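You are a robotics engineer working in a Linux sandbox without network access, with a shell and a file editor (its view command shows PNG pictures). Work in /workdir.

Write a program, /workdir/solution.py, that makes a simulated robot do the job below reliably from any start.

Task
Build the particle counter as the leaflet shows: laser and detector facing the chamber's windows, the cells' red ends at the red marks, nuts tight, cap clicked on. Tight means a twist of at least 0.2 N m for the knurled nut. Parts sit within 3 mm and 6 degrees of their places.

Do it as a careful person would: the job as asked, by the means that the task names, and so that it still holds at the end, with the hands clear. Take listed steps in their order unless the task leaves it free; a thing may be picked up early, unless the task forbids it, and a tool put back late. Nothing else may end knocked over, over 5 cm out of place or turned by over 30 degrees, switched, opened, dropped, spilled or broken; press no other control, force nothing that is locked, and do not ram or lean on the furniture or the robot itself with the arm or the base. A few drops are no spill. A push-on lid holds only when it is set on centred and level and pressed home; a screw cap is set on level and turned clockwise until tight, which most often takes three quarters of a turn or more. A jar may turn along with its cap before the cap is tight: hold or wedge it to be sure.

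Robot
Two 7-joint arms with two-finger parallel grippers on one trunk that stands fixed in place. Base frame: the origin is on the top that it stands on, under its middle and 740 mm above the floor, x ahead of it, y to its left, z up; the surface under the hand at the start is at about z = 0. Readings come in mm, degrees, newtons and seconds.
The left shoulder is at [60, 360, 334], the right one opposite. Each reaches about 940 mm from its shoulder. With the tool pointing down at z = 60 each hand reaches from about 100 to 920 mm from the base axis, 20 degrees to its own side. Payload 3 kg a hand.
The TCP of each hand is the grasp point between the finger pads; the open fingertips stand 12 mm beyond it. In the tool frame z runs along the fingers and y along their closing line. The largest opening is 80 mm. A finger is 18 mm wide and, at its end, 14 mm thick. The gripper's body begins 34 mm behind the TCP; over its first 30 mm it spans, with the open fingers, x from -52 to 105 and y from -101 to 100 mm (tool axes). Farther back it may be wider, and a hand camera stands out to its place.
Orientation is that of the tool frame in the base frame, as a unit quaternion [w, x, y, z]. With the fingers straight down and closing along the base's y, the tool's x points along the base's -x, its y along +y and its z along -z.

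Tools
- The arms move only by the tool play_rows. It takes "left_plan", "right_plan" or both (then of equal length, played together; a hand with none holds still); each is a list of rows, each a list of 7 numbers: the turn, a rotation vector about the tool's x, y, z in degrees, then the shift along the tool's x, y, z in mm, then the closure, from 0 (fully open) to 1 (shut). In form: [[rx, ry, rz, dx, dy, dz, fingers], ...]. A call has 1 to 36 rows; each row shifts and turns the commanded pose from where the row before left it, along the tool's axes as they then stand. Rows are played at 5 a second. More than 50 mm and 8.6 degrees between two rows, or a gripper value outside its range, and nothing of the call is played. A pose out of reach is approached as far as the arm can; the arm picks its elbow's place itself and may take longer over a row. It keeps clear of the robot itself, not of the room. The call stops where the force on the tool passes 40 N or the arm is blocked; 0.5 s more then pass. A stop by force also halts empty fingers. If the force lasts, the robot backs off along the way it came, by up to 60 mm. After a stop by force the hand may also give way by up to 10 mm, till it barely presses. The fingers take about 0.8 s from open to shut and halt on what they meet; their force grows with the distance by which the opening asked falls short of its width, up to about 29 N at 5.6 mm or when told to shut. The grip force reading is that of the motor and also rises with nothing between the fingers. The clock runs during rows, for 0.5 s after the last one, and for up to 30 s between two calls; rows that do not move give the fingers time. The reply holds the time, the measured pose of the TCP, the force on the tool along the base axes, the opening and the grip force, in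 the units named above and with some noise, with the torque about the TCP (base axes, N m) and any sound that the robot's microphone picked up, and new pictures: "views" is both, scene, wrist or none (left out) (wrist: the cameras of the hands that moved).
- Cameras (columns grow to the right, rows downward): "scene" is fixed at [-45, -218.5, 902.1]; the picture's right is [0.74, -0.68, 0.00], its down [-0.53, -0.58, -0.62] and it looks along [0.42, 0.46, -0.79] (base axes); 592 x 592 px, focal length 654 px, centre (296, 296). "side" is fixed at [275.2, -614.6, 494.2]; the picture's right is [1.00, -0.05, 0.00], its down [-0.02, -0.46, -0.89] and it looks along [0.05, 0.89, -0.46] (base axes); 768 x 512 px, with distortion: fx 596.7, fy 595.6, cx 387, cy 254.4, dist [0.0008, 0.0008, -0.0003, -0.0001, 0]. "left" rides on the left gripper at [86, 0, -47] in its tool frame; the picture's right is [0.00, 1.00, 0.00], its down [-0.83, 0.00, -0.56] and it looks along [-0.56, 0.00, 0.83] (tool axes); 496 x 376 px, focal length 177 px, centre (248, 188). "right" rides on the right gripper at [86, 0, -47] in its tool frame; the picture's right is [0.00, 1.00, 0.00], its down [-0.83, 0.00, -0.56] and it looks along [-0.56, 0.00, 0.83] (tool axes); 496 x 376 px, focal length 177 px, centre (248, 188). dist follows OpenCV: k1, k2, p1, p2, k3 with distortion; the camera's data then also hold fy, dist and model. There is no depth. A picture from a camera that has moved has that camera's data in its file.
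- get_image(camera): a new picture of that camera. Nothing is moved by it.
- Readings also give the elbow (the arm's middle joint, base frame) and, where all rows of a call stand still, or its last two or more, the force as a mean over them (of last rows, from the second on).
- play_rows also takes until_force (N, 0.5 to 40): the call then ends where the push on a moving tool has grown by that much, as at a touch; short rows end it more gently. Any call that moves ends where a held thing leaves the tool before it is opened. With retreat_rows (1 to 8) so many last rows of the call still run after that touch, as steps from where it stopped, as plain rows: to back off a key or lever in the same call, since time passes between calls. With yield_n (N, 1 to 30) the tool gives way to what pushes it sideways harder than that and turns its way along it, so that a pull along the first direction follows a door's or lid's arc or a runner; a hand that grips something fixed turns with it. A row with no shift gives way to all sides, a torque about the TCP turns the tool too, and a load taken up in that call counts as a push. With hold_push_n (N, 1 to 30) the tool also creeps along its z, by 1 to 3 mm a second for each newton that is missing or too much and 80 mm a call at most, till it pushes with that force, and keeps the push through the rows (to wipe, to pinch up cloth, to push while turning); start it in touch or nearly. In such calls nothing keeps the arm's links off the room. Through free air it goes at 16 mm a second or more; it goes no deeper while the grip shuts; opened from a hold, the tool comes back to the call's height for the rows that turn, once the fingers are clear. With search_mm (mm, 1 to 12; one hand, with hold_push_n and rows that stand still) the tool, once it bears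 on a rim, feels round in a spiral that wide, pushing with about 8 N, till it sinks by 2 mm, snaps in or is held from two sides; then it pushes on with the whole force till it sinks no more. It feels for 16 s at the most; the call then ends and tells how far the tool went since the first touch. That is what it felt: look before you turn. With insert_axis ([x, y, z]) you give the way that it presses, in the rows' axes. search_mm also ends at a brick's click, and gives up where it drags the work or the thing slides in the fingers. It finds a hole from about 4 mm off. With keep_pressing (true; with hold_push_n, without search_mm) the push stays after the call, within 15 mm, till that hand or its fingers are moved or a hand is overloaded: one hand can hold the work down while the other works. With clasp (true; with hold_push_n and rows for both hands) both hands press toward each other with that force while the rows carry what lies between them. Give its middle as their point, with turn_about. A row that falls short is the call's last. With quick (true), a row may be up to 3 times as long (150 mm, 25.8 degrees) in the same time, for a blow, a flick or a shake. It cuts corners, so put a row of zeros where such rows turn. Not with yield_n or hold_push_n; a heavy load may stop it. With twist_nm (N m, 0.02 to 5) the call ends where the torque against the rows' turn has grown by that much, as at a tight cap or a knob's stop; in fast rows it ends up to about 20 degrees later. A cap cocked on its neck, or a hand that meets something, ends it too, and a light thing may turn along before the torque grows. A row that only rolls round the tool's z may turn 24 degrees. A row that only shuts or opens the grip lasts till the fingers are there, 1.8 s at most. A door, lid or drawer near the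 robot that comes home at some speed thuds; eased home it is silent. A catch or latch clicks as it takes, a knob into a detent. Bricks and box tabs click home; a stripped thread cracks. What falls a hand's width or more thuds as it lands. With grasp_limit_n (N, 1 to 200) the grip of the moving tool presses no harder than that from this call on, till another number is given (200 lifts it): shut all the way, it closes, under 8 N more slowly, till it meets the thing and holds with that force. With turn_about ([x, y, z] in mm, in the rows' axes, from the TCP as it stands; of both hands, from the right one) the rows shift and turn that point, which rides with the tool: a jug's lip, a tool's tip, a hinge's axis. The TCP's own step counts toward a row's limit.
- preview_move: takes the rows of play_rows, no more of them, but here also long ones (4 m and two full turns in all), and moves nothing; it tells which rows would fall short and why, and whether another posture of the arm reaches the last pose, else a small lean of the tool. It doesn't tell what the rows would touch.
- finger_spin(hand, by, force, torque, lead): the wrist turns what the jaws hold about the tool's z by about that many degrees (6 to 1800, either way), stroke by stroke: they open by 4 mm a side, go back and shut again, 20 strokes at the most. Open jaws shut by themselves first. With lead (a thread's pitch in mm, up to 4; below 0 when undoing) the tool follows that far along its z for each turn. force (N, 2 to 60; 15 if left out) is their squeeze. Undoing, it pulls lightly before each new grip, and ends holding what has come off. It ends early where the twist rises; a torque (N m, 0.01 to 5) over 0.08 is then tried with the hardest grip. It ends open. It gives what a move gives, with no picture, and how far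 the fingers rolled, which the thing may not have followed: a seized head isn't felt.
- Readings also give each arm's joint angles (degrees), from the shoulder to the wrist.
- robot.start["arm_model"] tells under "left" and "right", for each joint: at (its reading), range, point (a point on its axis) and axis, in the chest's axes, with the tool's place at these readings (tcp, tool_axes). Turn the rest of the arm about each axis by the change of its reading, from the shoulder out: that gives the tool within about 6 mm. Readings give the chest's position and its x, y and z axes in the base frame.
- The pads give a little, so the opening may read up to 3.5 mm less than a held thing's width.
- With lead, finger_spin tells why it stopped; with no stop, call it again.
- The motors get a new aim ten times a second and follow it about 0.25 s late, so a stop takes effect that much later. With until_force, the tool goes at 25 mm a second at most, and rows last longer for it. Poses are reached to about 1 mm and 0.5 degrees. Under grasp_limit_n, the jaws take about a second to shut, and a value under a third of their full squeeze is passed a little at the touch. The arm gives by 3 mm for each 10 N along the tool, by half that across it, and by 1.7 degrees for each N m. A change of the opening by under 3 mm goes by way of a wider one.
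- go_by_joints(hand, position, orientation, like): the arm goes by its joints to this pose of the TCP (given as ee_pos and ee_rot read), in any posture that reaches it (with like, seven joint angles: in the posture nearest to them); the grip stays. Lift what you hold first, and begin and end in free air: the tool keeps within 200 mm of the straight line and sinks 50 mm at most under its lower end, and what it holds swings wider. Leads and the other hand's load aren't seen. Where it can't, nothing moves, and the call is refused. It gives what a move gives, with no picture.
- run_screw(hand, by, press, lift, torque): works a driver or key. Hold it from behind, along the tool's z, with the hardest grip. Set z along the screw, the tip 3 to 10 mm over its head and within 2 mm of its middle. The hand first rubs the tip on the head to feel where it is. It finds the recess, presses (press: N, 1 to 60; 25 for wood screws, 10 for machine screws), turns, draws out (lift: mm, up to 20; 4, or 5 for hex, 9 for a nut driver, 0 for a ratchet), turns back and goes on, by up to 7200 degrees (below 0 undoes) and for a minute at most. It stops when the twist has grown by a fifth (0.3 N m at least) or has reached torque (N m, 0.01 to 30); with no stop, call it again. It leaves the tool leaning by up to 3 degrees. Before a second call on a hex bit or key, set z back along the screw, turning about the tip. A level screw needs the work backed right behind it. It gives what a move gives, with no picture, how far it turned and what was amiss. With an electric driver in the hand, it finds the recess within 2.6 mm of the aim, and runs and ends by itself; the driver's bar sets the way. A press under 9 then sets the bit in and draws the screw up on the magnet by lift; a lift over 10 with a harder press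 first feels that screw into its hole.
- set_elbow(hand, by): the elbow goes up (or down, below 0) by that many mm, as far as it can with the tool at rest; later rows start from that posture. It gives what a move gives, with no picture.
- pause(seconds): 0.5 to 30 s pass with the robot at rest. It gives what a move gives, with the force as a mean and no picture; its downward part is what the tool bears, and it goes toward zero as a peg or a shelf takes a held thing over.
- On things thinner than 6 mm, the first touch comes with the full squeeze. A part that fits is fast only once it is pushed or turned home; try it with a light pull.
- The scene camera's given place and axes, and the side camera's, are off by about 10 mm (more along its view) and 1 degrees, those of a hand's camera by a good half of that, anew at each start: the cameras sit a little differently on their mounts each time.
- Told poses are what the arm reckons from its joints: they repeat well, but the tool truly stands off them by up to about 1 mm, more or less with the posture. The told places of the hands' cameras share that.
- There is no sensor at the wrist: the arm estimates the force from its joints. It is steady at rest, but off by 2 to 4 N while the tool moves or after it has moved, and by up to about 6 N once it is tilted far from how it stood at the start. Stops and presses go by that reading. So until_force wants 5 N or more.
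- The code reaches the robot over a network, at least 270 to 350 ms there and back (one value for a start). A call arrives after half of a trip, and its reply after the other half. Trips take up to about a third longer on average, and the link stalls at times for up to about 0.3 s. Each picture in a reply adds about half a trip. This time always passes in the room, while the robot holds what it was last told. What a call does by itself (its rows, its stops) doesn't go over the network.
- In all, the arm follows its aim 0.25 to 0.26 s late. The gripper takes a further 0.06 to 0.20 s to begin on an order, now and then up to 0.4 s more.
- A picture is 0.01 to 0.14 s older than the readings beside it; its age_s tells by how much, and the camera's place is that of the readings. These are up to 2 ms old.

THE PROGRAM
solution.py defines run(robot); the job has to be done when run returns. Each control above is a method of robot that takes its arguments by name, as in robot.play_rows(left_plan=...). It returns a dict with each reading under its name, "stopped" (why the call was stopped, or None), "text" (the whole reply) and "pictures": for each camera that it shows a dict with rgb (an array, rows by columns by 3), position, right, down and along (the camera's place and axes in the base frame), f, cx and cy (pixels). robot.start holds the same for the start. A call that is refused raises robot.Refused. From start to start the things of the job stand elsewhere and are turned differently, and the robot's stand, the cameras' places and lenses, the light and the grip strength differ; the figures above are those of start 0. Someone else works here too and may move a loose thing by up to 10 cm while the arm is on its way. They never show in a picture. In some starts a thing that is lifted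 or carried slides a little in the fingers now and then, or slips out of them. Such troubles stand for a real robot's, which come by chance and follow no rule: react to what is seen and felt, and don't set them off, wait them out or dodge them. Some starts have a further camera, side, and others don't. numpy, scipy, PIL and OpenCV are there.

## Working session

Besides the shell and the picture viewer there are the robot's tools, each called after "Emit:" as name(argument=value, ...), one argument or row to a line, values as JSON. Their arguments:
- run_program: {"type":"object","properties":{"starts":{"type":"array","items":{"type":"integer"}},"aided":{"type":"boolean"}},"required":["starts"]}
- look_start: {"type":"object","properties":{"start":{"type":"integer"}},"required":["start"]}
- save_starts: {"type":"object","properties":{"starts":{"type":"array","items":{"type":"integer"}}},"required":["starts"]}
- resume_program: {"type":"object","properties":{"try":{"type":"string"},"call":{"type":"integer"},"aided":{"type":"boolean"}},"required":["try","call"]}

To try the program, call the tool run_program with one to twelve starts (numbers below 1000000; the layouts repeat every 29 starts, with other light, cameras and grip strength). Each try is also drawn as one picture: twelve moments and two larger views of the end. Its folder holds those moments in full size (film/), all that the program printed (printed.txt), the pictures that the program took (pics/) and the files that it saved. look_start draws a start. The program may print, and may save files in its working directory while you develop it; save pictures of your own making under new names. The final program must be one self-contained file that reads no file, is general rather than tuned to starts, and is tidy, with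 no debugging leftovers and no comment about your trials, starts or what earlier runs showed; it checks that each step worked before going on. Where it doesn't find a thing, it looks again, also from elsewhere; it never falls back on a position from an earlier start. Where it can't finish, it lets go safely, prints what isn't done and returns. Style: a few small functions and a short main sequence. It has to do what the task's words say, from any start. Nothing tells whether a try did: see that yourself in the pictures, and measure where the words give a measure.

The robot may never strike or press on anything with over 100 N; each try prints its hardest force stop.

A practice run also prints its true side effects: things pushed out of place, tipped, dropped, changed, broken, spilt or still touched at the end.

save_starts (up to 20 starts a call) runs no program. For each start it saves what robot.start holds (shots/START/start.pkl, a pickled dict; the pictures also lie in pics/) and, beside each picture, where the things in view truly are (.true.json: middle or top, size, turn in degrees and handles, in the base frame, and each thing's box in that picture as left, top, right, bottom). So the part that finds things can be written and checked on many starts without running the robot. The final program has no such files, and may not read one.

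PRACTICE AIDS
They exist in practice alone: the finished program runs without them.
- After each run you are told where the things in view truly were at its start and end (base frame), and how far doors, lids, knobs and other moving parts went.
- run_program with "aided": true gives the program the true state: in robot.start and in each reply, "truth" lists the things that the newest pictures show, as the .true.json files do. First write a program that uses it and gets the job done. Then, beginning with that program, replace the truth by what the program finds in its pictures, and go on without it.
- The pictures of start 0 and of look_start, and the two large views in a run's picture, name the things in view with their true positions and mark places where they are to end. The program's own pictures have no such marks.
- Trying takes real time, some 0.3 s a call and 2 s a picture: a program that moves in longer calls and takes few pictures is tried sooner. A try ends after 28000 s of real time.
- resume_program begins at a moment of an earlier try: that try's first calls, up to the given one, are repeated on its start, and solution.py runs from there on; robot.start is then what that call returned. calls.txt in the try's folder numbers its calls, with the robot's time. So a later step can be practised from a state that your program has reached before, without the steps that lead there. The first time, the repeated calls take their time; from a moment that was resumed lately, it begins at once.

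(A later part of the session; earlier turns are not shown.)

```bash
cd /workdir; cat src/g0_survey.py src/i_nuts.py src/k_run.py
```

```text
# ---------------------------------------------------------------- the bench

SEARCH_ORDER = ["cell 1", "cell 2", "board", "pump", "nut 1", "nut 2", "rack", "chamber", "laser", "sleeve", "tray", "stand",
                "capsule", "spacer 1", "spacer 2", "cap", "jet"]


def kind_of(name):
    return name.rstrip(" 12")


def shape_of(name):
    return {"rack": FULL_RACK, "stand": STAND, "tray": TRAY, **SHAPES}[kind_of(name)]


def square(point, reach):
    return [(value - reach, value + reach) for value in point[:2]]


class Bench:
    """The two arms, and where everything stands."""

    def __init__(self, robot):
        self.arms = [Arm(robot, side) for side in ("left", "right")]
        self.plate = Thing(PLATE, shift(370, 2000))
        self.things = {"post": Thing(POST, np.eye(4)),
                       **{arm.side: Thing(ARM_FOOT, shift(*arm.shoulder[:2])) for arm in self.arms}}

    def others(self, *names):
        return [thing for name, thing in self.things.items() if name not in names]

    def room(self, arm, *without):
        """The arm's room while the other one is parked."""
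        return Room(arm, self.arms[arm is self.arms[0]].links(PARKED)[1][0], self.others(*without), self.plate)

    def park(self, arm):
        if np.abs(arm.joints - PARKED).max() > 10:
            self.room(arm).travel(PARKED, arm.links(PARKED)[0][0], hand_boxes(arm.opening))

    def look(self, arm, options):
        """A list with the picture from the best of the (cost, pose) options; empty if none can be reached."""
        with contextlib.suppress(Trouble):
            self.park(self.arms[arm is self.arms[0]])
            if self.room(arm).reach(options, hand_boxes(arm.opening)):
                return [arm.picture()]
        return []

    def area(self):
        return (20, 640), (self.plate.pose[Y, 3] - 525, self.plate.pose[Y, 3] + 540)

    def overview(self):
        """Finds the base plate and the leaflet from high up."""
        views = []
        for arm, y in zip(self.arms, (200, -200)):
            views += self.look(arm, [(0, shift(400, y, 330) @ turn(Y, 15) @ DOWN)])
        self.plate.pose, score = find_plate(views)
        if score < 0.5:
            raise Trouble("the base plate was not found")
        self.things.update(plate=self.plate, neighbour=Thing(NEXT_KIT, self.plate.pose))
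        self.things["leaflet"] = find_leaflet(views, self.plate, self.others())
        return views

    def calibrate(self, arm):
        """Looks at the base plate from all round, to learn the camera's mount and the arm's offset."""
        views, side = [], np.sign(arm.shoulder[Y])
        for y, z, yaw, lean in [(100, 170, 0, 0), (-100, 170, 0, 0), (0, 95, -80, 0), (0, 95, 0, 0), (0, 95, 80, 0),
                                (100, 130, -90, 40), (0, 95, -165, 0)]:
            views += self.look(arm, [((swing / 20) ** 2 + (nearer / 25) ** 2, self.plate.pose @ shift(-20, side * (y + nearer), z)
                                      @ turn(Z, side * yaw + swing) @ turn(Y, lean) @ DOWN)
                                     for swing in range(-40, 41, 20) for nearer in range(0, 200, 25)])
        arm.align(views)
        pose = calibrate(arm, views, self.plate.pose)
        if not any(other.offset.any() for other in self.arms):
            self.plate.pose = shift(*pose[:2, 3]) @ turn(Z, step_of(pose)[5])
        arm.shift_frame(self.plate.pose[:3, 3] - pose[:3, 3])
        return views

    def sweep(self, arm):
        """Pictures of the arm's half of the bench."""
        views, side = [], np.sign(arm.shoulder[Y])
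        for x, y, azimuth in [(470, 330, 0), (330, 400, -70), (170, 340, -150), (170, 110, -150), (170, 200, -70)]:
            point = (x, self.plate.pose[Y, 3] + side * y, 0)
            views += self.look(arm, viewpoints(arm, point, 270, side * azimuth, 75))
        return views

    def survey(self):
        views = self.overview()
        for arm in self.arms[::-1]:
            views += self.calibrate(arm) + self.sweep(arm)
        self.find_all(views)
        for name in SEARCH_ORDER:
            thing = self.things[name]
            log(name, "surveyed", thing.score, thing.middle, thing.pose[Z, Z])
            if name in SEATS and (thing.score < 0.4 or thing.pose[Z, Z] < 0.99):
                self.locate(name)

    def find_all(self, views):
        """Finds all things; a doubtful match waits till the plain ones have taken their places."""
        self.things["leaflet"] = find_leaflet(views[:2], self.plate, self.others("leaflet"))
        self.things["neighbour"].pose = self.plate.pose
        pending = [(name, 0.35) for name in SEARCH_ORDER]
        for name, enough in pending:
            thing = self.search(name, views, self.area(), shape_of(name) in SLENDER or enough < 0)[0]
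            if thing.score < enough:
                pending.append((name, -1))
                continue
            self.things[name] = thing
            if name == "tray":
                pending += [(cell, -1) for cell in ("cell 1", "cell 2") if norm(self.things.get(cell, thing).middle - thing.middle) < 40]
            if name == "rack":
                thing.shape = RACK
                self.things.update({lens: Thing(SHAPES[lens], thing.pose @ place) for lens, place in RACK_PLACES.items()})

    def views_of(self, point, distance):
        """Pictures of a place from three sides."""
        views = []
        for arm in sorted(self.arms, key=lambda arm: norm(arm.shoulder - point) - 150 * (np.abs(arm.joints - PARKED).max() > 10)):
            for azimuth in (0, 100, -100) if len(views) < 2 else ():
                views += self.look(arm, viewpoints(arm, point, distance, azimuth, 56))
        return views

    def search(self, name, views, area, any_side=True):
        for view in views:
            view.expect(self.others(name))
        return search(views, shape_of(name), self.others(name), area, any_side and name in SEATS) if views else []

    def leads(self, name):
        """Where a part may be: at its last place, near that, or anywhere."""
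        point = self.things[name].middle
        yield point
        yield from [thing.middle for thing in self.search(name, self.views_of(point, 280), square(point, 160))[:2]]
        views = self.views_of(self.plate.middle, 250) + self.sweep(self.arms[0]) + self.sweep(self.arms[1])
        yield from [thing.middle for thing in self.search(name, views, self.area())[:4]]

    def locate(self, name):
        """Finds a part anew, however it lies, and measures it from close by."""
        thing, found = self.things[name], []
        for point in self.leads(name):
            views = self.views_of(point, 170)
            tries = self.search(name, views, square(point, 45))[:1]
            if views and not found:
                tries.append(polish(views, thing, self.others(name)))
            found += tries
            for view in views: log(name, "located", [100 * t.score for t in tries], best_of(tries).middle, best_of(tries).pose[Z, :3], view=view, thing=best_of(tries))
            if found and best_of(found).score > 0.3:
                break
        if not found or best_of(found).score < 0.2:
            raise Trouble("the %s was not found" % name)
        self.things[name] = best_of(found)

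    def seat(self, name):
        return self.plate.pose @ shift(*SEATS[name])

    def free_spots(self, name):
        """Places on the table with room all round, the handiest first."""
        x, y = np.meshgrid(np.arange(230, 560, 20), np.arange(*self.area()[1], 20))
        places = np.c_[x.ravel(), y.ravel()]
        taken = np.vstack([apply(thing.pose, thing.shape.points) for thing in self.others(name)])
        room = cKDTree(taken[taken[:, Z] < 150, :2]).query(places)[0] - self.things[name].shape.radius
        cost = (norm(places - self.things[name].middle[:2]) + norm(places - self.plate.middle[:2])) / 8 - np.minimum(room, 70)
        tall = np.r_[taken[taken[:, Z] > 60, :2], np.c_[x[0], 0 * x[0] + self.area()[1][1]]]
        cost += np.maximum(130 - cKDTree(tall).query(places)[0], 0)
        cost += sum(np.maximum(290 - norm(places - arm.shoulder[:2]), 0) for arm in self.arms)
        found = []
        for place in places[room > 25][np.argsort(cost[room > 25])]:
            if len(found) < 4 and all(norm(place - other) > 100 for other in found):
                found.append(place)
        return [shift(*place) for place in found]


# ---------------------------------------------------------------- nuts

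OPEN_ON_NUT, TIGHT = 33, 0.2


def turning_stops(room, seat):
    """(sweep, stop) for an upright hand on a nut: how far it has room to turn, about each heading."""
    poses = seat @ turn(Z, np.arange(0, 360, 2)) @ shift(z=13.5) @ DOWN
    clear = [room.hand_gap(pose, hand_boxes(OPEN_ON_NUT, 26)) > 1.5 for pose in poses]
    sweeps = np.minimum(4 * ndimage.distance_transform_edt(np.tile(clear, 3))[180:360] - 4, 66)
    return [(sweep, best_stop(room, [Stop(200 / sweep, pose, OPEN_ON_NUT, None)], 40))
            for sweep, pose in zip(sweeps, poses) if sweep >= 8]


def strokes(arm, centre, sweep, count, twist):
    """Turns the nut clockwise in strokes about the centre pose; tells whether it stood against that twist."""
    arm.open_to(OPEN_ON_NUT)
    arm.slide(centre @ turn(Z, -sweep / 2), 60)
    steps, opened = int(np.ceil(sweep / 22)), arm.closure
    rolls = [0, *[sweep / steps / 2] * 2 * steps, 0, 0, *[-sweep / steps] * steps, 0]
    closures = [1] * (2 * steps + 2) + [opened] * (steps + 2)
    rows = [[0, 0, float(roll), 0, 0, 0, closure] for roll, closure in zip(rolls, closures)]
    reply = arm.read(arm.robot.play_rows(**{arm.side + "_plan": rows * min(count, 36 // len(rows))}, twist_nm=twist))
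    arm.aim = arm.pose
    arm.open_to(OPEN_ON_NUT)
    log("strokes", count, twist, reply["stopped"], arm.force, step_of(inv(centre) @ arm.pose))
    return "torque" in (reply["stopped"] or "")


def thread_left(bench, name, view):
    """How far the nut still stands above the board."""
    others = bench.others(name)
    view.expect(others)
    nut = best_of(fitted([view], SHAPES["nut"], shift(z=-down) @ bench.seat(name), others, (0.4, 0.4, 4, 0, 0, 0))
                  for down in (0, THREAD / 2, THREAD))
    log(name, "thread", nut.score, nut.pose[Z, 3], view=view, thing=nut)
    if nut.score < 0.15:
        raise Lost(name)
    bench.things[name] = nut
    return nut.pose[Z, 3] - bench.seat(name)[Z, 3] + THREAD


def tighten(bench, name):
    """Runs the nut down till it stands against the twist asked for; tells whether it is then seen on the board."""
    options = [(stop.cost, sweep, stop, arm) for arm in bench.arms
               for sweep, stop in turning_stops(bench.room(arm, name).around(bench.seat(name)), bench.seat(name))
               if stop.joints is not None]
    if not options:
        raise Trouble("no hand has room to turn the %s" % name)
    _, sweep, stop, arm = min(options, key=lambda option: option[0])
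    log(name, "turn", arm.side, sweep, stop.cost, stop.pose[:2, X])
    hover(bench, arm, stop, hand_boxes(arm.opening))
    view = arm.picture(OPEN_ON_NUT)
    thread_left(bench, name, view)
    centre = as_seen(bench, view, stop.pose)
    if not arm.slide(centre, 25, until_force=10):
        raise NoWay("the hand does not get down to the %s" % name)
    tight = False
    for _ in range(32):
        if strokes(arm, centre, sweep, 5, TIGHT):
            for _ in range(2):
                strokes(arm, centre, min(sweep, 22), 1, 2 * TIGHT)
            tight = strokes(arm, centre, min(sweep, 22), 1, TIGHT)
            if tight:
                break
    arm.slide(shift(z=LIFT) @ centre, 60)
    return thread_left(bench, name, arm.picture()) < 2.5 and tight


# ---------------------------------------------------------------- the job

def run(robot):
    bench, undone = Bench(robot), list(SEATS)
    try:
        bench.survey()
        for name in SEATS:
            persist(bench, clear_away, name)
        for name in SEATS:
            persist(bench, install, name)
            if kind_of(name) == "nut":
                persist(bench, tighten, name)
            undone.remove(name)
    except (Trouble, robot.Refused) as trouble:
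        print("Not done: %s (%s)." % (", ".join(undone), trouble))
    with contextlib.suppress(Trouble, robot.Refused):
        let_go(bench)
        for arm in bench.arms:
            bench.park(arm)
```

```bash
cd /workdir; cat src/c0_view.py src/c1_find.py
```

```text
# ---------------------------------------------------------------- pictures

class View:
    """A picture of a hand camera, with its colours referred to the table's wood."""

    def __init__(self, arm, picture):
        self.arm, self.told = arm, camera_pose(picture)
        self.focal, self.centre = picture["f"], np.array([picture["cx"], picture["cy"]]) - 0.5
        self.rgb = cv2.GaussianBlur(np.float32(picture["rgb"]), (0, 0), 0.5)
        self.size = np.array(self.rgb.shape[1::-1])
        self.tool, self.opening = arm.pose, arm.opening
        self.tints = against_wood(tint(self.rgb))

    @property
    def pose(self):
        return shift(*self.arm.told_offset) @ self.told @ self.arm.correction

    def foreign(self):
        """How badly some unknown thing would explain each pixel."""
        return np.min([strangeness(self.tints, colour) for colour in range(ANY)], 0).clip(None, 4) + 3

    def dots(self):
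        """How far each pixel is (1) or is not (-1) darker than its surroundings in all directions."""
        light, cross = np.ascontiguousarray(self.tints[..., 2]), np.eye(9, dtype=np.uint8)
        lines = [np.ones((1, 11), np.uint8), np.ones((11, 1), np.uint8), cross, cross[::-1]]
        darker = np.min([cv2.morphologyEx(light, cv2.MORPH_CLOSE, line) for line in lines], 0) - light
        return 4 * np.sqrt(darker.clip(0, 0.25)) - 1

    def pixels(self, points, pose=None):
        pose = self.pose if pose is None else pose
        seen = (points - pose[:3, 3]) @ pose[:3, :3]
        return seen[..., :2] / np.maximum(seen[..., 2:], 1e-3) * self.focal + self.centre

    def rays(self, pixels):
        return unit(np.c_[(pixels - self.centre) / self.focal, np.ones(len(pixels))]) @ self.pose[:3, :3].T

    def inside(self, pixels, margin=2):
        return ((pixels > margin) & (pixels < self.size - 1 - margin)).all(-1)

    def hand(self):
        return Thing(hand_shape(round(self.opening)), self.pose @ inv(self.arm.mount))

    def cast(self, things, pixels):
        return cast([*things, self.hand()], self.pose[:3, 3], self.rays(pixels))

    def expect(self, things):
        """Notes for each pixel how tall the known thing in it is, and how badly that thing explains its tint."""
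        self.colours, self.tops = np.full(self.size[::-1], WOOD, np.uint8), np.zeros(self.size[::-1], np.float32)
        solids, pose = [], self.pose
        for thing in [*things, self.hand()]:
            points = apply(thing.pose, thing.shape.corners)
            ahead = (points - pose[:3, 3]) @ pose[:3, Z]
            table = np.c_[self.pixels(points).clip(-3000, 3000), points[:, Z], ahead]
            solids += zip(np.split(table, thing.shape.starts), thing.shape.colours)
        for table, colour in sorted(solids, key=lambda solid: solid[0][:, 2].max()):
            if table[:, 3].max() > 0:
                hull = cv2.convexHull(np.int32(table[:, :2] * 16))
                cv2.fillConvexPoly(self.colours, hull, int(colour), shift=4)
                cv2.fillConvexPoly(self.tops, hull, 999 if colour == ANY and np.ptp(table[:, 2]) > 25
                                   else table[:, 2].max(), shift=4)
        self.unexplained = np.minimum(strangeness(self.tints, self.colours), self.foreign)

    def evidence(self, points, colours):
        """How far the picture speaks for (1) or against (-1) these colours at the points; and which of them show."""
        pixels = self.pixels(points)
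        column, row = np.moveaxis(np.int32(pixels.clip(0, self.size - 1) + 0.5), -1, 0)
        shows = self.inside(pixels) & (self.tops[row, column] < points[..., Z] + 8) & (colours != ANY)
        evidence = np.tanh((self.unexplained[row, column] - strangeness(self.tints[row, column], colours)) / 2)
        evidence = np.where((colours == METAL) & (self.colours[row, column] == GREY), evidence.clip(0, 1), evidence)
        return np.where(colours == BORE, self.dots[row, column], evidence), shows

    def outline(self, thing, others):
        """The thing's edge points that show, their pixels, their normals and the change of tint across them."""
        shape, eye = thing.shape, apply(inv(thing.pose), self.pose[:3, 3])
        facing = (shape.edge_faces * (eye - shape.edge_points)).sum(-1) > 0
        sharp = (shape.edge_faces[0] * shape.edge_faces[1]).sum(-1) < 0.8
        pixels = self.pixels(apply(thing.pose, shape.edge_points))
        k = np.flatnonzero(((facing[0] != facing[1]) | facing[0] & sharp) & self.inside(pixels, 4))
        way = self.pixels(apply(thing.pose, shape.edge_points[k] + 0.1 * shape.edge_ways[k])) - pixels[k]
        normals = unit(way)[:, ::-1] * (1, -1)
        sides = np.vstack([pixels[k] - 0.4 * normals, pixels[k] + 0.4 * normals])
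        depth, owner, colour, face = (a.reshape(2, len(k), *a.shape[1:]) for a in self.cast([thing, *others], sides))
        distance = norm(eye - shape.edge_points[k])
        covered = ((depth < distance * 0.975) & (owner != 0)).any(0) | (depth < distance * 0.975).all(0)
        plain = (colour[0] == colour[1]) & (((face[0] * face[1]).sum(-1) > 0.8) | (colour[0] == DARK))
        shows = (owner == 0).any(0) & ~covered & ~plain & (colour != ANY).any(0)
        change = (TINTS[colour[1]] - TINTS[colour[0]]) * (colour < METAL).all(0)[:, None]
        return shape.edge_points[k][shows], pixels[k][shows], normals[shows], change[shows]

    def match(self, thing, others, reach):
        """For each edge point that shows: the point, its normal, where the picture has that edge, and how surely."""
        points, pixels, normals, change = self.outline(thing, others)
        steps = np.arange(-reach - 2, reach + 2.1, 0.5)
        line = pixels[:, None] + steps[:, None] * normals[:, None]
        along = 0.7 * normals[:, None, ::-1] * (1, -1)
        rgb, tints = (sample(image, line + along) + sample(image, line - along) for image in (self.rgb, self.tints))
        slope = norm(rgb[:, 5:-1] - rgb[:, 1:-5]) + norm(rgb[:, 4:-2] - rgb[:, 2:-4])
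        before, here, after = slope[:, :-2], slope[:, 1:-1], slope[:, 2:]
        seen = (tints[:, 7:-1] - tints[:, 1:-7]) / 2
        wanted = np.maximum(norm(change), 1e-6)[:, None]
        trust = np.where(wanted > 0.2, (seen * change[:, None]).sum(-1) / wanted / np.minimum(0.7 * wanted, 0.4),
                         np.minimum(norm(seen) / 0.25, 0.6)).clip(0, 1)
        trust *= (here >= before) & (here > after)
        best = np.arange(len(points)), (trust * np.sqrt(here) * np.exp(-(steps[4:-4] / reach) ** 2)).argmax(1)
        fine = (0.25 * (before - after) / np.minimum(before + after - 2 * here, -1e-6))[best].clip(-0.25, 0.25)
        return points, normals, pixels + (steps[4:-4][best[1]] + fine)[:, None] * normals, trust[best]


def against_wood(tints):
    """Takes the camera's colour cast and the broad shadows out, going by the table's wood."""
    coarse, wood = tints[::4, ::4], TINTS[WOOD, :2]
    for spread in (0.1, 0.06, 0.04, 0.04):
        weights = np.exp(-(norm(coarse[..., :2] - wood) / spread) ** 2 / 2) * (coarse[..., 0] > 0.18) + 1e-9
        wood = np.average(coarse[..., :2], (0, 1), weights)
    usual = np.average(coarse[..., 2], None, weights)
    near = [cv2.GaussianBlur(np.float32(image), (0, 0), 9) for image in (weights * (coarse[..., 2] - usual), weights)]
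    tints[..., 2] -= usual + cv2.resize(near[0] / (near[1] + 0.1), tints.shape[1::-1])
    tints[..., :2] -= wood - TINTS[WOOD, :2]
    return tints


def sample(image, pixels):
    """The image between its pixels, for a table of pixels."""
    if not pixels.size:
        return np.zeros(pixels.shape[:-1] + image.shape[2:])
    return cv2.remap(image, np.float32(pixels), None, cv2.INTER_LINEAR, borderMode=cv2.BORDER_REPLICATE)


@functools.lru_cache(None)
def hand_shape(opening):
    """What the hand may hide from its own camera."""
    return Shape([block("any", *zip(low, high)) for low, high in hand_boxes(opening)[:7] + [(-1,) * 3, (1,) * 3]], 20)


def settle(misses, start, spread, rounds=4):
    """Robust least squares: the values, held near zero by their spreads, that make the weighted misses small."""
    values = np.array(start, float)
    for _ in range(rounds):
        miss, weight = misses(values)
        if weight[weight > 0.1].sum() < 3:
            break
        slopes = np.transpose([(misses(values + step)[0] - miss) / 0.01 for step in 0.01 * np.eye(len(values))])
        weight = weight / (1 + (miss / max(0.3, 1.2 * np.median(np.abs(miss[weight > 0.1])))) ** 2)
        stiffness = slopes.T * weight @ slopes + np.diag(1 / np.square(spread))
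        values -= np.linalg.solve(stiffness, slopes.T * weight @ miss + values / np.square(spread))
    return values


# ---------------------------------------------------------------- finding things

LEVEL = (5, 5, 0, 0, 0, 10)


def calibrate(arm, views, plate_pose):
    """Finds how the camera truly sits on the hand, from views of the base plate; gives the plate's pose."""
    values = np.zeros(12)

    def placing(values):
        return motion(values[:6]), nudged(plate_pose, values[6:])

    def misses(values):
        correction, pose = placing(values)
        return joined((view.pixels(apply(pose, points), view.pose @ inv(arm.correction) @ correction), *found)
                      for view, (points, *found) in matches)

    for shape, reach in [(SLAB, 24), (SLAB, 16), (SLAB, 8), (SLAB, 4), (PLATE, 4), (PLATE, 2.5), (PLATE, 1.5)]:
        arm.correction, pose = placing(values)
        matches = [(view, view.match(Thing(shape, pose), [], reach)) for view in views]
        values = settle(misses, values, [6, 6, 12, 0.6, 0.6, 0.6, 30, 30, 0.3, 0.005, 0.005, 1])
    arm.correction, pose = placing(values)
    return pose


def joined(matches):
    """Misses across the edges, and their weights, from (pixels, normals, found pixels, trust) of several views."""
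    pixels, normals, found, trust = map(np.concatenate, zip(*matches))
    return ((pixels - found) * normals).sum(1), trust


def find_plate(views):
    """The grey slab with wood all round it."""
    x, y = np.meshgrid(np.arange(100, 700, 4.0), np.arange(-600, 800, 4.0))
    grey = seen = 0
    for view in views:
        pixels = view.pixels(np.stack([x, y, 0 * x + DECK], -1))
        shows = view.inside(pixels) & (pixels[..., 1] < 0.75 * view.size[1])
        grey, seen = grey + shows * (norm(sample(view.tints, pixels)[..., :2]) < 0.18), seen + shows
    grey = (grey + 0.005) / (seen + 0.01)
    inner, outer = ndimage.uniform_filter(grey, (75, 42)), ndimage.uniform_filter(grey, (87, 54))
    score = inner - (outer * 87 * 54 - inner * 75 * 42) / (87 * 54 - 75 * 42)
    k = np.argmax(score)
    return shift(x.flat[k], y.flat[k]), score.flat[k]


def fit(views, thing, others, spread, reaches=(4, 2.5, 1.5), axes=np.eye(4)):
    """Moves the thing till its edges lie on those of the pictures; spread says how freely, along and about the axes."""
    pivot = shift(*thing.middle - axes[:3, 3]) @ axes
    start, values = inv(pivot) @ thing.pose, np.zeros(6)

    def misses(values):
        pose = pivot @ motion(values) @ start
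        return joined((view.pixels(apply(pose, points)), *found) for view, (points, *found) in matches)

    for reach in reaches if views else ():
        matches = [(view, view.match(thing, others, reach)) for view in views]
        values = settle(misses, values, np.maximum(spread, 1e-3), 3)
        thing.pose = pivot @ motion(values) @ start


def support(views, thing, others):
    """How well the pictures bear the thing out in its colours and its edges, from 0 to 1."""
    colour, edges = [np.zeros(10)], [np.zeros(10)]
    for view in views:
        points = apply(thing.pose, thing.shape.telling)
        depth, owner, colours, _ = view.cast([thing, *others], view.pixels(points))
        evidence, shows = view.evidence(points, colours)
        colour.append(evidence[shows & (owner == 0) & (depth > norm(points - view.pose[:3, 3]) - 1)])
        points, normals, found, trust = view.match(thing, others, 1.5)
        miss = ((view.pixels(apply(thing.pose, points)) - found) * normals).sum(1)
        edges.append(trust * np.exp(-miss ** 2))
    colour, edges = np.concatenate(colour), np.concatenate(edges)
    thing.support = colour.mean(), edges.mean()
    return (0.3 * min(colour.mean(), 1.5 * edges.mean()) + 0.7 * edges.mean()) * min(len(colour) / (35 * len(views) + 25), 1)


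def likeness(views, shape, poses, count=120):
    """A quick measure of how well the colours of the pictures suit the shape, for many poses."""
    turned = poses[:, :3, :3].transpose(0, 2, 1)
    points, normals = shape.skin[:count] @ turned + poses[:, None, :3, 3], shape.skin_normals[:count] @ turned
    total = weights = np.zeros(len(poses))
    for view in views:
        evidence, shows = view.evidence(points, shape.skin_colours[:count])
        weight = shows * (normals * unit(view.pose[:3, 3] - points)).sum(-1).clip(0, 1)
        total, weights = total + (weight * evidence).sum(1), weights + weight.sum(1)
    return total / (weights + 10)


def sides(shape, any_side):
    """Turns that put the shape on its foot, its sides or its top."""
    return [np.eye(4), *turn(X, [90, -90]), *turn(Y, [90, -90, 180])][:6 - (shape in SLENDER) if any_side else 1]


@functools.lru_cache(None)
def rests(shape, any_side):
    """The ways in which the shape can lie on the table, with its middle over the origin."""
    turns = turn(Z, np.arange(0, 360, 30 if shape.radius < 50 else 15))
    poses = [turns @ shape.resting(side @ shift(*-shape.middle), 0) for side in sides(shape, any_side)]
    return distinct(shape, np.vstack(poses), 99, 9)


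def spots(views, colour, size, heights, area, count):
    """The places in the area where a patch of that colour and size shows best from all sides."""
    step = min(3.0, size / 3)
    x, y = np.meshgrid(*(np.arange(low, high, step) for low, high in area))
    best = -np.inf
    for height in heights:
        total = seen = 0
        for view in views:
            evidence, shows = view.evidence(np.stack([x, y, 0 * x + height], -1), colour)
            weight = shows / (np.hypot(x - view.pose[X, 3], y - view.pose[Y, 3]) ** 2 + view.pose[Z, 3] ** 2)
            total, seen = total + evidence * weight, seen + weight
        core, around = (ndimage.gaussian_filter((total - 3e-6) / (seen + 6e-6), size / step / k) for k in (8, 1.5))
        best = np.maximum(best, core - around.clip(-0.3, 1))
    peaks = np.flatnonzero((best == ndimage.maximum_filter(best, int((size + 9) / step))) & (best > -0.2))
    return [(x.flat[k], y.flat[k]) for k in peaks[np.argsort(-best.flat[peaks])][:count]]


def climb(views, shape, poses, loose=False):
    """Lets the poses wander toward better likeness, dropping the worst; gives the rest and their scores."""
    random, stride = np.random.default_rng(0), min(2 + shape.radius / 5, 12)
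    for scale in (1, 0.8, 0.6, 0.4, 0.3, 0.2, 0.15):
        steps = random.normal(size=(len(poses), max(4, 120 // len(poses)), 6)) * scale
        steps *= (stride, stride, 3 * loose, 10 * loose, 10 * loose, min(15, 500 / shape.radius))
        steps[:, 0] = 0
        middles = poses @ np.r_[shape.middle, 1]
        tries = turn(X, steps[..., 3]) @ turn(Y, steps[..., 4]) @ turn(Z, steps[..., 5]) @ poses[:, None]
        tries[..., :3, 3] += (middles[:, None] - tries @ np.r_[shape.middle, 1])[..., :3] + steps[..., :3]
        scores = likeness(views, shape, tries.reshape(-1, 4, 4)).reshape(len(poses), -1)
        keep = np.argsort(-scores.max(1))[:max(4, len(poses) * 3 // 5)]
        poses, scores = tries[keep, scores.argmax(1)[keep]], scores.max(1)[keep]
    return poses, scores


def closest(views, point, count=6):
    """The nearest views in which the point is not hidden."""
    return sorted((view for view in views if view.evidence(np.asarray(point) + (0, 0, 15), WOOD)[1]),
                  key=lambda view: norm(view.pose[:3, 3] - point))[:count]


def overlap(thing, others):
    """How deep the thing reaches into the others."""
    points = apply(thing.pose, thing.shape.skin[:60])
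    return max([other.shape.depth_of(apply(inv(other.pose), points)).max() for other in others
                if norm(other.middle - thing.middle) < other.shape.radius + thing.shape.radius], default=-99)


def fitted(views, shape, pose, others, spread=LEVEL):
    """A thing that is fitted to the pictures from that pose on, with its score."""
    thing = Thing(shape, pose)
    fit(views, thing, others, spread, (4, 2.5, 1.5) if shape.radius < 50 else (7, 4, 2.5, 1.5))
    thing.score = support(views, thing, others) / (0.65 if shape in SLENDER else 1)
    thing.score -= 0.02 * np.clip(overlap(thing, others) - 1, 0, 12)
    return thing


def best_of(things):
    """The best supported thing; the more upright, the likelier."""
    return max(things, key=lambda thing: thing.score + 0.04 * thing.pose[Z, Z], default=None)


def distinct(shape, poses, distance, angle):
    """The poses, without those that look nearly like an earlier one."""
    kept = []
    for pose in poses:
        if all(norm(apply(pose - other, shape.middle)) > distance or shape.angle_between(pose, other) > angle for other in kept):
            kept.append(pose)
    return np.array(kept)


def look_alikes(thing, any_side):
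    """The thing's pose, and those a quarter or half turn from it in which it fills about the same room."""
    shape, pivot = thing.shape, shift(z=thing.shape.middle[Z])
    level, size = apply(thing.pose, shape.corners)[:, Z].min(), np.ptp(shape.corners, axis=0)
    poses = [shape.resting(thing.pose @ pivot @ side @ inv(pivot), level) for side in sides(shape, any_side)
             if np.abs(np.abs(side[:3, :3]) @ size - size).max() < 5]
    pivot = shift(*(thing.pose @ pivot)[:3, 3])
    return distinct(shape, np.vstack([pivot @ turn(Z, [0, 90, 180, 270]) @ inv(pivot) @ pose for pose in poses]), 99, 30)


def polish(views, thing, others):
    """Tries whether the thing faces another way, or leans on something."""
    shape, is_free = thing.shape, len(views) > 1 and thing.shape in SHAPES.values()
    for _ in range(3):
        before, *tries = [fitted(views, shape, pose, others) for pose in look_alikes(thing, is_free)]
        thing = best_of([before, *(other for other in tries if other.score > before.score + 0.02 * (not is_free))])
        if thing is before:
            break
    if not is_free:
        return thing
    starts = [thing.pose, climb(views, shape, thing.pose[None], loose=True)[0][0]]
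    leaning = best_of(fitted(views, shape, pose, others, (5, 5, 5, 10, 10, 10)) for pose in starts)
    differs = abs(leaning.middle[Z] - thing.middle[Z]) > 2 or norm(leaning.pose[Z, :3] - thing.pose[Z, :3]) > 0.12
    return leaning if differs and leaning.score > thing.score * 1.1 + 0.01 else thing


def guesses(views, shape, others, area, any_side):
    """For each place that the colours suggest: how strongly, and some poses."""
    for number, (colour, point, size) in enumerate(shape.clues):
        ways = rests(shape, any_side and not number)
        clues = ways @ np.r_[point, 1]
        heights = {round(height / 4) * 4 + level for height in clues[:, Z] for level in (0, DECK)}
        for x, y in spots(views, COLOUR_NAMES.index(colour), size, heights, area, 10 // len(shape.clues)):
            starts = np.array([shift(x - clue[X], y - clue[Y], level) @ way
                               for level in sorted({0, level_at(others, x, y)}) for way, clue in zip(ways, clues)])
            poses, scores = (starts, [0]) if colour == "bore" else climb(closest(views, (x, y, 15)), shape, starts)
            yield max(scores[0], 0.3 if number else -1), poses


def search(views, shape, others, area, any_side=True):
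    """The likeliest places of the shape in the area, the best first; the views must expect the others."""
    ranked = sorted(guesses(views, shape, others, area, any_side), key=lambda guess: -guess[0])
    things = [best_of(fitted(closest(views, apply(pose, shape.middle)), shape, pose, others)
                      for pose in distinct(shape, poses, 3, 8))
              for score, poses in ranked if score > min(ranked[0][0], 0.45) - 0.3]
    things.sort(key=lambda thing: -thing.score)
    return [polish(closest(views, thing.middle), thing, others) for thing in things[:1]] + things[1:]


def level_at(things, x, y):
    """The height of the base plate or the tray, if one of them is at that place."""
    for thing in things:
        if thing.shape in (PLATE, TRAY):
            offset = np.abs(apply(inv(thing.pose), np.array([x, y, 0]))[:2])
            if (offset < thing.shape.corners[:8, :2].max(0) + 3).all():
                return thing.shape.corners[:8, Z].max()
    return 0


def find_leaflet(views, plate, others):
    """The white wedge behind the base plate."""
    for view in views:
        view.expect(others)
    found = []
    for x in range(110, 191, 16):
        poses = np.array([plate.pose @ shift(x, y) @ turn(Z, yaw) for y in range(-110, 111, 10) for yaw in (-6, 0, 6)])
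        found.append(Thing(LEAFLET, poses[likeness(views, LEAFLET, poses, 2000).argmax()]))
        fit(views, found[-1], others, (10, 20, 0, 0, 0, 3), (10, 6, 4, 2))
    return max(found, key=lambda thing: support(views, thing, others))
```

```bash
cd /workdir; cat src/b1_kit.py; cat dev/logger.py dev/dry.py dev/L
```

```text
# ---------------------------------------------------------------- the kit
# The base plate's axes are about the robot's: x away from it, y to its left. Each part is
# described as it sits in the finished counter, with its origin under its middle.

DECK = 8
SEATS = {
    "chamber": (49, -11, DECK), "laser": (49, 118, DECK),
    "white lens": (49, 34, DECK), "red lens": (49, 56, DECK), "blue lens": (49, 78, DECK),
    "green lens": (49, -112, DECK), "purple lens": (49, -82, DECK), "yellow lens": (49, -56, DECK),
    "sleeve": (49, -11, 42.5), "jet": (49, -11, 51.2), "cap": (49, -11, 81.5),
    "cell 1": (-26, 107, DECK), "cell 2": (-62, 107, DECK),
    "spacer 1": (-44, -52, DECK), "spacer 2": (-44, -128, DECK),
    "capsule": (-44, -2, DECK), "pump": (-44, 40, DECK), "board": (-44, -90, 22),
    "nut 1": (-44, -52, 30), "nut 2": (-44, -128, 30),
}
ORDER, THREAD = list(SEATS), 6.4
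RACK_PLACES = {colour + " lens": shift(0, 67.5 - 27 * k, 10)
               for k, colour in enumerate(["yellow", "blue", "green", "red", "purple", "white"])}
ALONG_Y, ROUND, HALF = turn(X, -90), turn(Z, np.arange(360)), turn(Z, [0, 180])


def mark(colour, width, z):
    """A round spot or hole on a level face."""
    return rod(colour, width, (z, z + 0.1))


def cell_holder(colour, floor):
    end = [wall(colour, 24.5, 33.5, (floor, 21)), *placed(turn(Z, 90), wall(colour, (19, 36), 9.7, (floor, 21))),
           *placed(turn(Z, -90), wall(colour, (-36, -19), 9.7, (floor, 21)))]
    return end + placed(turn(Z, 180), *end)


def base_plate():
    def at(name, *solids):
        return placed(shift(*SEATS[name][:2]), *solids)

    solids = [block("grey", 167.6, 299.5, (0, DECK))]
    for name, x, y, top in [("laser", 27, 37.3, 17.8), ("chamber", 45, 45, 17.8), ("pump", 45, 25, 16.5),
                            *[(lens, 35.2, 9.2, 20.2) for lens in RACK_PLACES]]:
        solids += at(name, *socket("dark", x, y, (DECK, top)))
    solids += at("capsule", rod("dark", 21.5, (DECK, 19.5)), mark("any", 11, 19.5))
    for k in "12":
        solids += at("cell " + k, *cell_holder("dark", DECK), block("red", 24.5, (-37.3, -36), (DECK, 22.3)))
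        solids += at("spacer " + k, rod("metal", 5.8, (DECK, 35)))
    return solids + [block("metal", 24, y, (0, 3)) for y in ((150, 174), (-174, -150))]


def lens(colour):
    solids = [block(colour, 34, 8, (0, 42))]
    if colour != "green":
        return solids + placed(shift(z=24) @ ALONG_Y, rod("any", 21, (-4.1, 4.1)))
    return solids + [block("any", 12, 8, (42, 42.1)),
                     *placed(shift(z=24) @ ALONG_Y, rod("gold", 15.7, (4, 4.1)), rod("dark", 9.8, (4.1, 4.2)))]


def leaning(solid, top):
    """The block, with its top face moved to that range of x."""
    solid[0][1, :, X] = *top, *top[::-1]
    return solid


def leaflet(colour):
    return [leaning(block(colour, (0, 185), 420, (0, 268)), (137, 141))]


SLAB, PLATE, LEAFLET = Shape(base_plate()[:1], 4), Shape(base_plate(), 3), Shape(leaflet("white"), 5)
BENCH_END, BENCH_BACK = 548, 400
NEXT_KIT = Shape([block("any", (-150, -30), (-655, -532), (0, 115)), block("any", (-150, 50), (-900, -690), (0, 110)),
                  *placed(shift(160, -825), *leaflet("any"))], 8)
ARM_FOOT = Shape([block("any", (-150, 35), 184, (0, 26)), rod("any", (150, 120), (0, 140)), block("any", (-130, 0), 130, (0, 110)),
                  rod("any", 120, (140, 390)), *placed(shift(y=-35), rod("any", 116, (200, 390)))], 6)
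POST = Shape([rod("any", 98, (0, 60)), rod("any", 50, (60, 90)), block("any", (-60, 58), 54, (85, 110)),
              leaning(block("any", (-35, 25), 60, (110, 900)), (-200, -110))], 5)
STAND = Shape([block("white", 38, 100, (0, 22)), *placed(shift(y=25), mark("any", 11, 22)),
               *placed(shift(y=-25), mark("any", 11, 22))], 3, HALF)
TRAY = Shape([block("white", 72, 90, (2, 7)), block("white", 50, 70, (0, 2)), *placed(shift(18), *cell_holder("white", 7)),
              *placed(shift(-18), *cell_holder("white", 7))], 3, HALF)
EMPTY_RACK = [block("white", 56, 170, (2, 10)), block("white", 40, 150, (0, 2))] + [
    solid for place in RACK_PLACES.values()
    for solid in placed(shift(y=place[Y, 3]), *socket("white", 35.2, 9.2, (10, 21)))]
RACK = Shape(EMPTY_RACK, 3)
FULL_RACK = Shape(EMPTY_RACK[:2] + [solid for name, place in RACK_PLACES.items()
                                    for solid in placed(place, *lens(name.split()[0]))], 3,
                  clues=[(colour, RACK_PLACES[colour + " lens"][:3, 3] + (0, 0, 36), 20) for colour in ("blue", "green", "red")])
SYMMETRIES = {"sleeve": ROUND, "jet": ROUND, "cap": ROUND, "capsule": ROUND, "nut": ROUND, "chamber": HALF,
              "spacer": np.vstack([ROUND, shift(z=14) @ turn(X, 180) @ ROUND]),
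              "cell": shift(z=9) @ turn(Y, np.arange(360)) @ shift(z=-9),
              **{name: HALF for name in RACK_PLACES if name != "green lens"}}
CLUES = {"jet": [("bore", (0, 0, 40), 4.5)], "capsule": [("teal", (0, 0, 53), 7)]}
SHAPES = {name: Shape(solids, 1.5, SYMMETRIES.get(name, HALF[:1]), CLUES.get(name, ())) for name, solids in {
    "chamber": [block("dark", 44, 44, (0, 46)), block("red", 4.4, (11, 22), (46, 46.1)),
                block("red", 4.4, (-22, -11), (46, 46.1)),
                *placed(shift(z=24) @ ALONG_Y, rod("wood", 18, (-22.2, 22.2)), rod("dark", 11.5, (-22.3, 22.3)))],
    "laser": [block("gold", 25.6, 35.6, (0, 36)), *placed(shift(z=24) @ ALONG_Y, rod("dark", 13, (-26, -17.8)))],
    **{name: lens(name.split()[0]) for name in RACK_PLACES},
    "sleeve": [rod("gold", 17.4, (0, 11.5)), rod("gold", 26, (11.5, 22.8)), mark("any", 8.8, 22.8)],
    "jet": [rod("metal", 7, (0, 13.5)), rod("metal", 15.6, (13.5, 25.3)), rod("metal", 7.9, (25.3, 38)),
            rod("metal", (7.9, 5.5), (38, 40)), mark("bore", 4.2, 40)],
    "cap": [rod("orange", 13.8, (0, 14))],
    "cell": placed(shift(z=9) @ ALONG_Y, rod("red", 17.8, (-32, -21)), rod("teal", 17.8, (-21, 32)),
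                   mark("wood", 14, 32)),
    "spacer": [rod("dark", 14.8, (0, 14))],
    "capsule": [rod("teal", 8, (0, 12)), rod("teal", 25, (12, 17.3)), rod("white", 24.3, (17.3, 43.7)),
                rod("white", (24.3, 5.6), (43.7, 49)), rod("teal", 5.6, (49, 55))],
    "pump": [block("blue", 43.7, 23.7, (0, 25.8)), *placed(shift(9.2), rod("metal", 20.8, (25.8, 43.8))),
             *placed(shift(-13.8, 6), rod("metal", 4, (25.8, 34))), *placed(shift(-13.8, -6), rod("metal", 4, (25.8, 34)))],
    "board": [block("green", 53.6, 101, (0, 1.5)), block("navy", (-1.7, 19.7), 33.8, (1.5, 11.8)),
              block("metal", (0.3, 17.7), 29.9, (11.8, 11.9)), block("any", (-21, -9), (4, 16), (1.5, 3)),
              block("metal", (-23, -17), (-19, -5), (1.5, 6.5)), block("any", (-12, -6), (-20, 0), (1.5, 2.5)),
              *placed(shift(y=38), mark("wood", 6.8, 1.5)), *placed(shift(y=-38), mark("wood", 6.8, 1.5))],
    "nut": [rod("red", 16.2, (0, 6)), rod("red", 26.7, (6, 14.1)), mark("any", 6, 14.1)],
}.items()}
SLENDER = SHAPES["jet"], SHAPES["capsule"]  # These have faint edges, fall over easily and can't stand on their tops.


import re,pickle,time,traceback
np.set_printoptions(suppress=True,linewidth=200)
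_LOG=[]; _T0=time.time()
def _fmt(a):
    if isinstance(a,(np.ndarray,list,tuple)) and len(a) and not isinstance(a[0],str): return '['+' '.join('%.1f'%x for x in np.ravel(a))+']'
    if isinstance(a,(float,np.floating)): return '%.2f'%a
    return re.sub(r'stopped in row \d+ \(\w+ hand\): ','',str(a)).replace('the force on the tool changed by as much as was asked','F')[:40].split(';')[0]
_BENCH=[]
def log(*a,view=None,thing=None):
    t=_BENCH[0].now() if _BENCH else 0
    line='%.0f '%t+' '.join(map(_fmt,a))
    with open('log.txt','a') as f: f.write(line+'\n')
    if view is not None: _LOG.append(dict(line=line,view=view.number,name=a[0],thing=None if thing is None else thing.pose,things={k:t.pose for k,t in _BENCH[0].things.items()}))
_vi=View.__init__
_VIEWS=[]
_TRUTH=[]
def _init(self,arm,picture):
    _vi(self,arm,picture); self.number=len(_VIEWS); _TRUTH.append(arm.reply.get('truth'))
    _VIEWS.append(dict(png=cv2.imencode('.png',np.uint8(picture['rgb']))[1],told=self.told,arm=arm,opening=self.opening,f=self.focal,t=arm.reply['t'],side=arm.side))
View.__init__=_init
Bench.now=lambda self:max(a.reply['t'] for a in self.arms)
_bi=Bench.__init__
def _binit(self,robot): _bi(self,robot); _BENCH[:]=[self]
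Bench.__init__=_binit
def save_state(b,name):
    pickle.dump(dict(things={k:t.pose for k,t in b.things.items()},arms=[dict(offset=a.offset,told_offset=a.told_offset,told_mount=a.told_mount,correction=a.correction,closure=a.closure) for a in b.arms]),open(name,'wb'))
def load_state(b,name):
    S=pickle.load(open(name,'rb')); sh=dict(rack=RACK,leaflet=LEAFLET,neighbour=NEXT_KIT); b.plate.pose=S['things']['plate']; b.things['plate']=b.plate
    for k,p in S['things'].items():
        if k not in b.things: b.things[k]=Thing(sh.get(k) or shape_of(k),p)
    for a,d in zip(b.arms,S['arms']): a.__dict__.update(d); a.read(a.robot.start); a.aim=a.pose
def finish():
    pickle.dump([dict(v,arm=None,pose=shift(*v['arm'].told_offset)@v['told']@v['arm'].correction,mount=v['arm'].mount) for v in _VIEWS],open('views.pkl','wb'))
    pickle.dump(_LOG,open('log.pkl','wb')); print('real %.0f s, cpu %.0f s'%(time.time()-_T0,time.process_time()))

_sw=Arm.swing
def _swing(self,joints,pose):
    j0=self.joints; res='ok'
    try: _sw(self,joints,pose)
    except self.robot.Refused as e: res='refused '+str(e)[:40].replace(' ','_'); raise
    except Trouble: res='stopped'; log('STOPPED',self.side,j0.round(),joints.round(),self.joints.round()); heard(self); raise
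    finally:
        with open('swings.txt','a') as f: f.write(' '.join([self.side]+['%.1f'%x for x in np.r_[j0,joints,self.joints]]+[res])+'\n')
Arm.swing=_swing
def resumed(robot,path):
    robot.start['pictures']={h:robot.get_image(camera=h)['pictures'][h] for h in('left','right')}
    b=Bench(robot); load_state(b,'/workdir/runs/'+path+'.pkl'); return b
def heard(arm):
    extra=[l for l in arm.reply['text'].split('\n') if not l.startswith(('t:','left_','right_','chest','left joints allow','right joints allow')) and 'changed by as much' not in l]
    with open('log.txt','a') as f:
        for l in extra:
            if l.strip(): f.write('      > '+l[:260]+'\n')
    return ''

_fa=Bench.find_all
def _find_all(self,views): _fa(self,views); save_state(self,'found.pkl'); log('found',len(views))
Bench.find_all=_find_all
_ps=persist
def persist(b,step,name):
    _ps(b,step,name)
    if step is not clear_away: b.arms[0].robot.pause(seconds=0.5); save_state(b,name.replace(' ','')+('t' if step is tighten else '')+'.pkl'); log(name,'DONE',step.__name__)
_sv=Bench.survey
def _survey(self): _sv(self); save_state(self,'survey.pkl'); log('surveyed')
Bench.survey=_survey
_run=run
def run(robot):
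    try: _run(robot)
    except Exception: traceback.print_exc(-3)
    finally: finish()
def go_on(robot,path,names):
    b=resumed(robot,path)
    try:
        for name in names:
            persist(b,install,name)
            if kind_of(name)=='nut': persist(b,tighten,name)
    except Exception: traceback.print_exc(-3)
    finally: finish()
"""dry run of the planner on the found poses"""
exec(open('/workdir/dev/off.py').read())
from multiprocessing import Pool
EV=[]; ST=dict(width=80,swings=0)
def log(*a,**k):
    if a[1]=='plan':
        if sum(a[3:])>11: EV.append('%s %s %.0f+%.0f+%.0f'%(a[0],a[2][0],*a[3:]))
    elif a[1] in('no plan','TROUBLE'):
        t=' '.join(map(str,a)).upper()
        if EV[-1:]!=[t]: EV.append(t)
        if a[1]=='TROUBLE' and a[2]=='Trouble': pickle.dump({k:t.pose for k,t in ST['b'].things.items()},open('/workdir/dev/stuck_%s.pkl'%ST['key'][:2],'wb')); raise Trouble('abort')
    elif a[1]=='turn' and (a[3]<26 or a[4]>9): EV.append('turn %s %d %.0f'%(a[2][0],a[3],a[4]))
def heard(a): return ''
def swing(s,joints,pose): s.joints=joints; s.pose=s.aim=pose; ST['swings']+=1
def play(s,rows,**o):
    for r in rows: s.aim=s.aim@motion(r)
    s.reply=dict(stopped=None,text='snap')
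    if max(gap(s.aim,s.pose))>.01:
        J=s.postures(s.aim)
        if not len(J): EV.append('UNREACHED'); s.aim=s.pose; return s.reply
        k=np.abs(J-s.joints).max(1).argmin()
        if np.abs(J[k]-s.joints).max()>60: EV.append('JUMP')
        s.joints=J[k]
    s.pose=s.aim; s.opening=ST['width'] if s.closure==1 else 80*(1-s.closure); return s.reply
def picture(s,opening=None):
    s.closure=s.closure if opening is None else float(1-opening/80); s.play([STILL]); return 1
Arm.swing,Arm.play,Arm.picture=swing,play,picture
FakeRobot.Refused=type('R',(Exception,),{})
def confirm(*a): pass
def as_seen(b,v,p): return p
def strokes(*a): return True
def thread_left(*a): return 0
_hi=Hold.__init__
def hi(s,b,n,p): _hi(s,b,n,p); ST['width']=s.width
Hold.__init__=hi; Hold.look=lambda s:1
def lower(s,goal): s.arm.slide(goal@inv(s.pose)); s.check(); return 0
Hold.lower=lower; Bench.locate=lambda s,n:None
_sd=Hold.set_down
def sd(s,c): _sd(s,c); EV.append('ASIDE %s %s%s'%(s.name,(s.thing.middle[:2]).round().astype(int).tolist(),'' if s.thing.pose[2,2]>.9 else ' lying'))
Hold.set_down=sd
_tr=Room.travel
def tr(s,*a):
    try: _tr(s,*a)
    except NoWay: EV.append('NOROUTE'); raise
Room.travel=tr
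_dt=Room.detours
def dt(s,*a):
    t0=time.process_time()
    for w in _dt(s,*a): EV.append('detour %d %.0fs'%(len(w),time.process_time()-t0)); yield w
Room.detours=dt
def world(key):
    b,V,close=golden(key); ST.update(b=b,key=key)
    for a in b.arms: a.pose=a.aim=a.links(PARKED)[0][0]; a.reply=dict(stopped=None,text='')
    return b
def job(b):
    global Bench
    B=Bench; b.survey=lambda:None; Bench=lambda r:b
    try: run(b.arms[0].robot)
    except Exception: import traceback; EV.append(traceback.format_exc(-2))
    finally: Bench=B
def print_(s): EV.append(s)
def one(key):
    global print
    EV.clear(); ST['swings']=0; t0=time.process_time(); print=print_; job(world(key))
    return '%s %.0fs %d: '%(key,time.process_time()-t0,ST['swings'])+' | '.join(EV)
LAYOUTS=list({k[:2]:k for k in KEYS}.values())
if __name__=='__main__':
    with Pool(2) as p:
        for l in p.imap(one,[k for k in LAYOUTS if len(sys.argv)<2 or k[:2] in sys.argv]): sys.stdout.write(l+'\n'); sys.stdout.flush()
#!/bin/sh
# L run from to [grep -v pattern]
awk -v a=$2 -v b=$3 '/^[0-9]/{t=$1} t>=a && t<=b' /workdir/runs/$1/log.txt | uniq | grep -v "lifted None\|commanded pose is now\| seat \[\|${4:-zzzz}" | sed 's/-0\.0\b/0/g; s/\b0\.0\b/0/g' | cut -c1-150
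```

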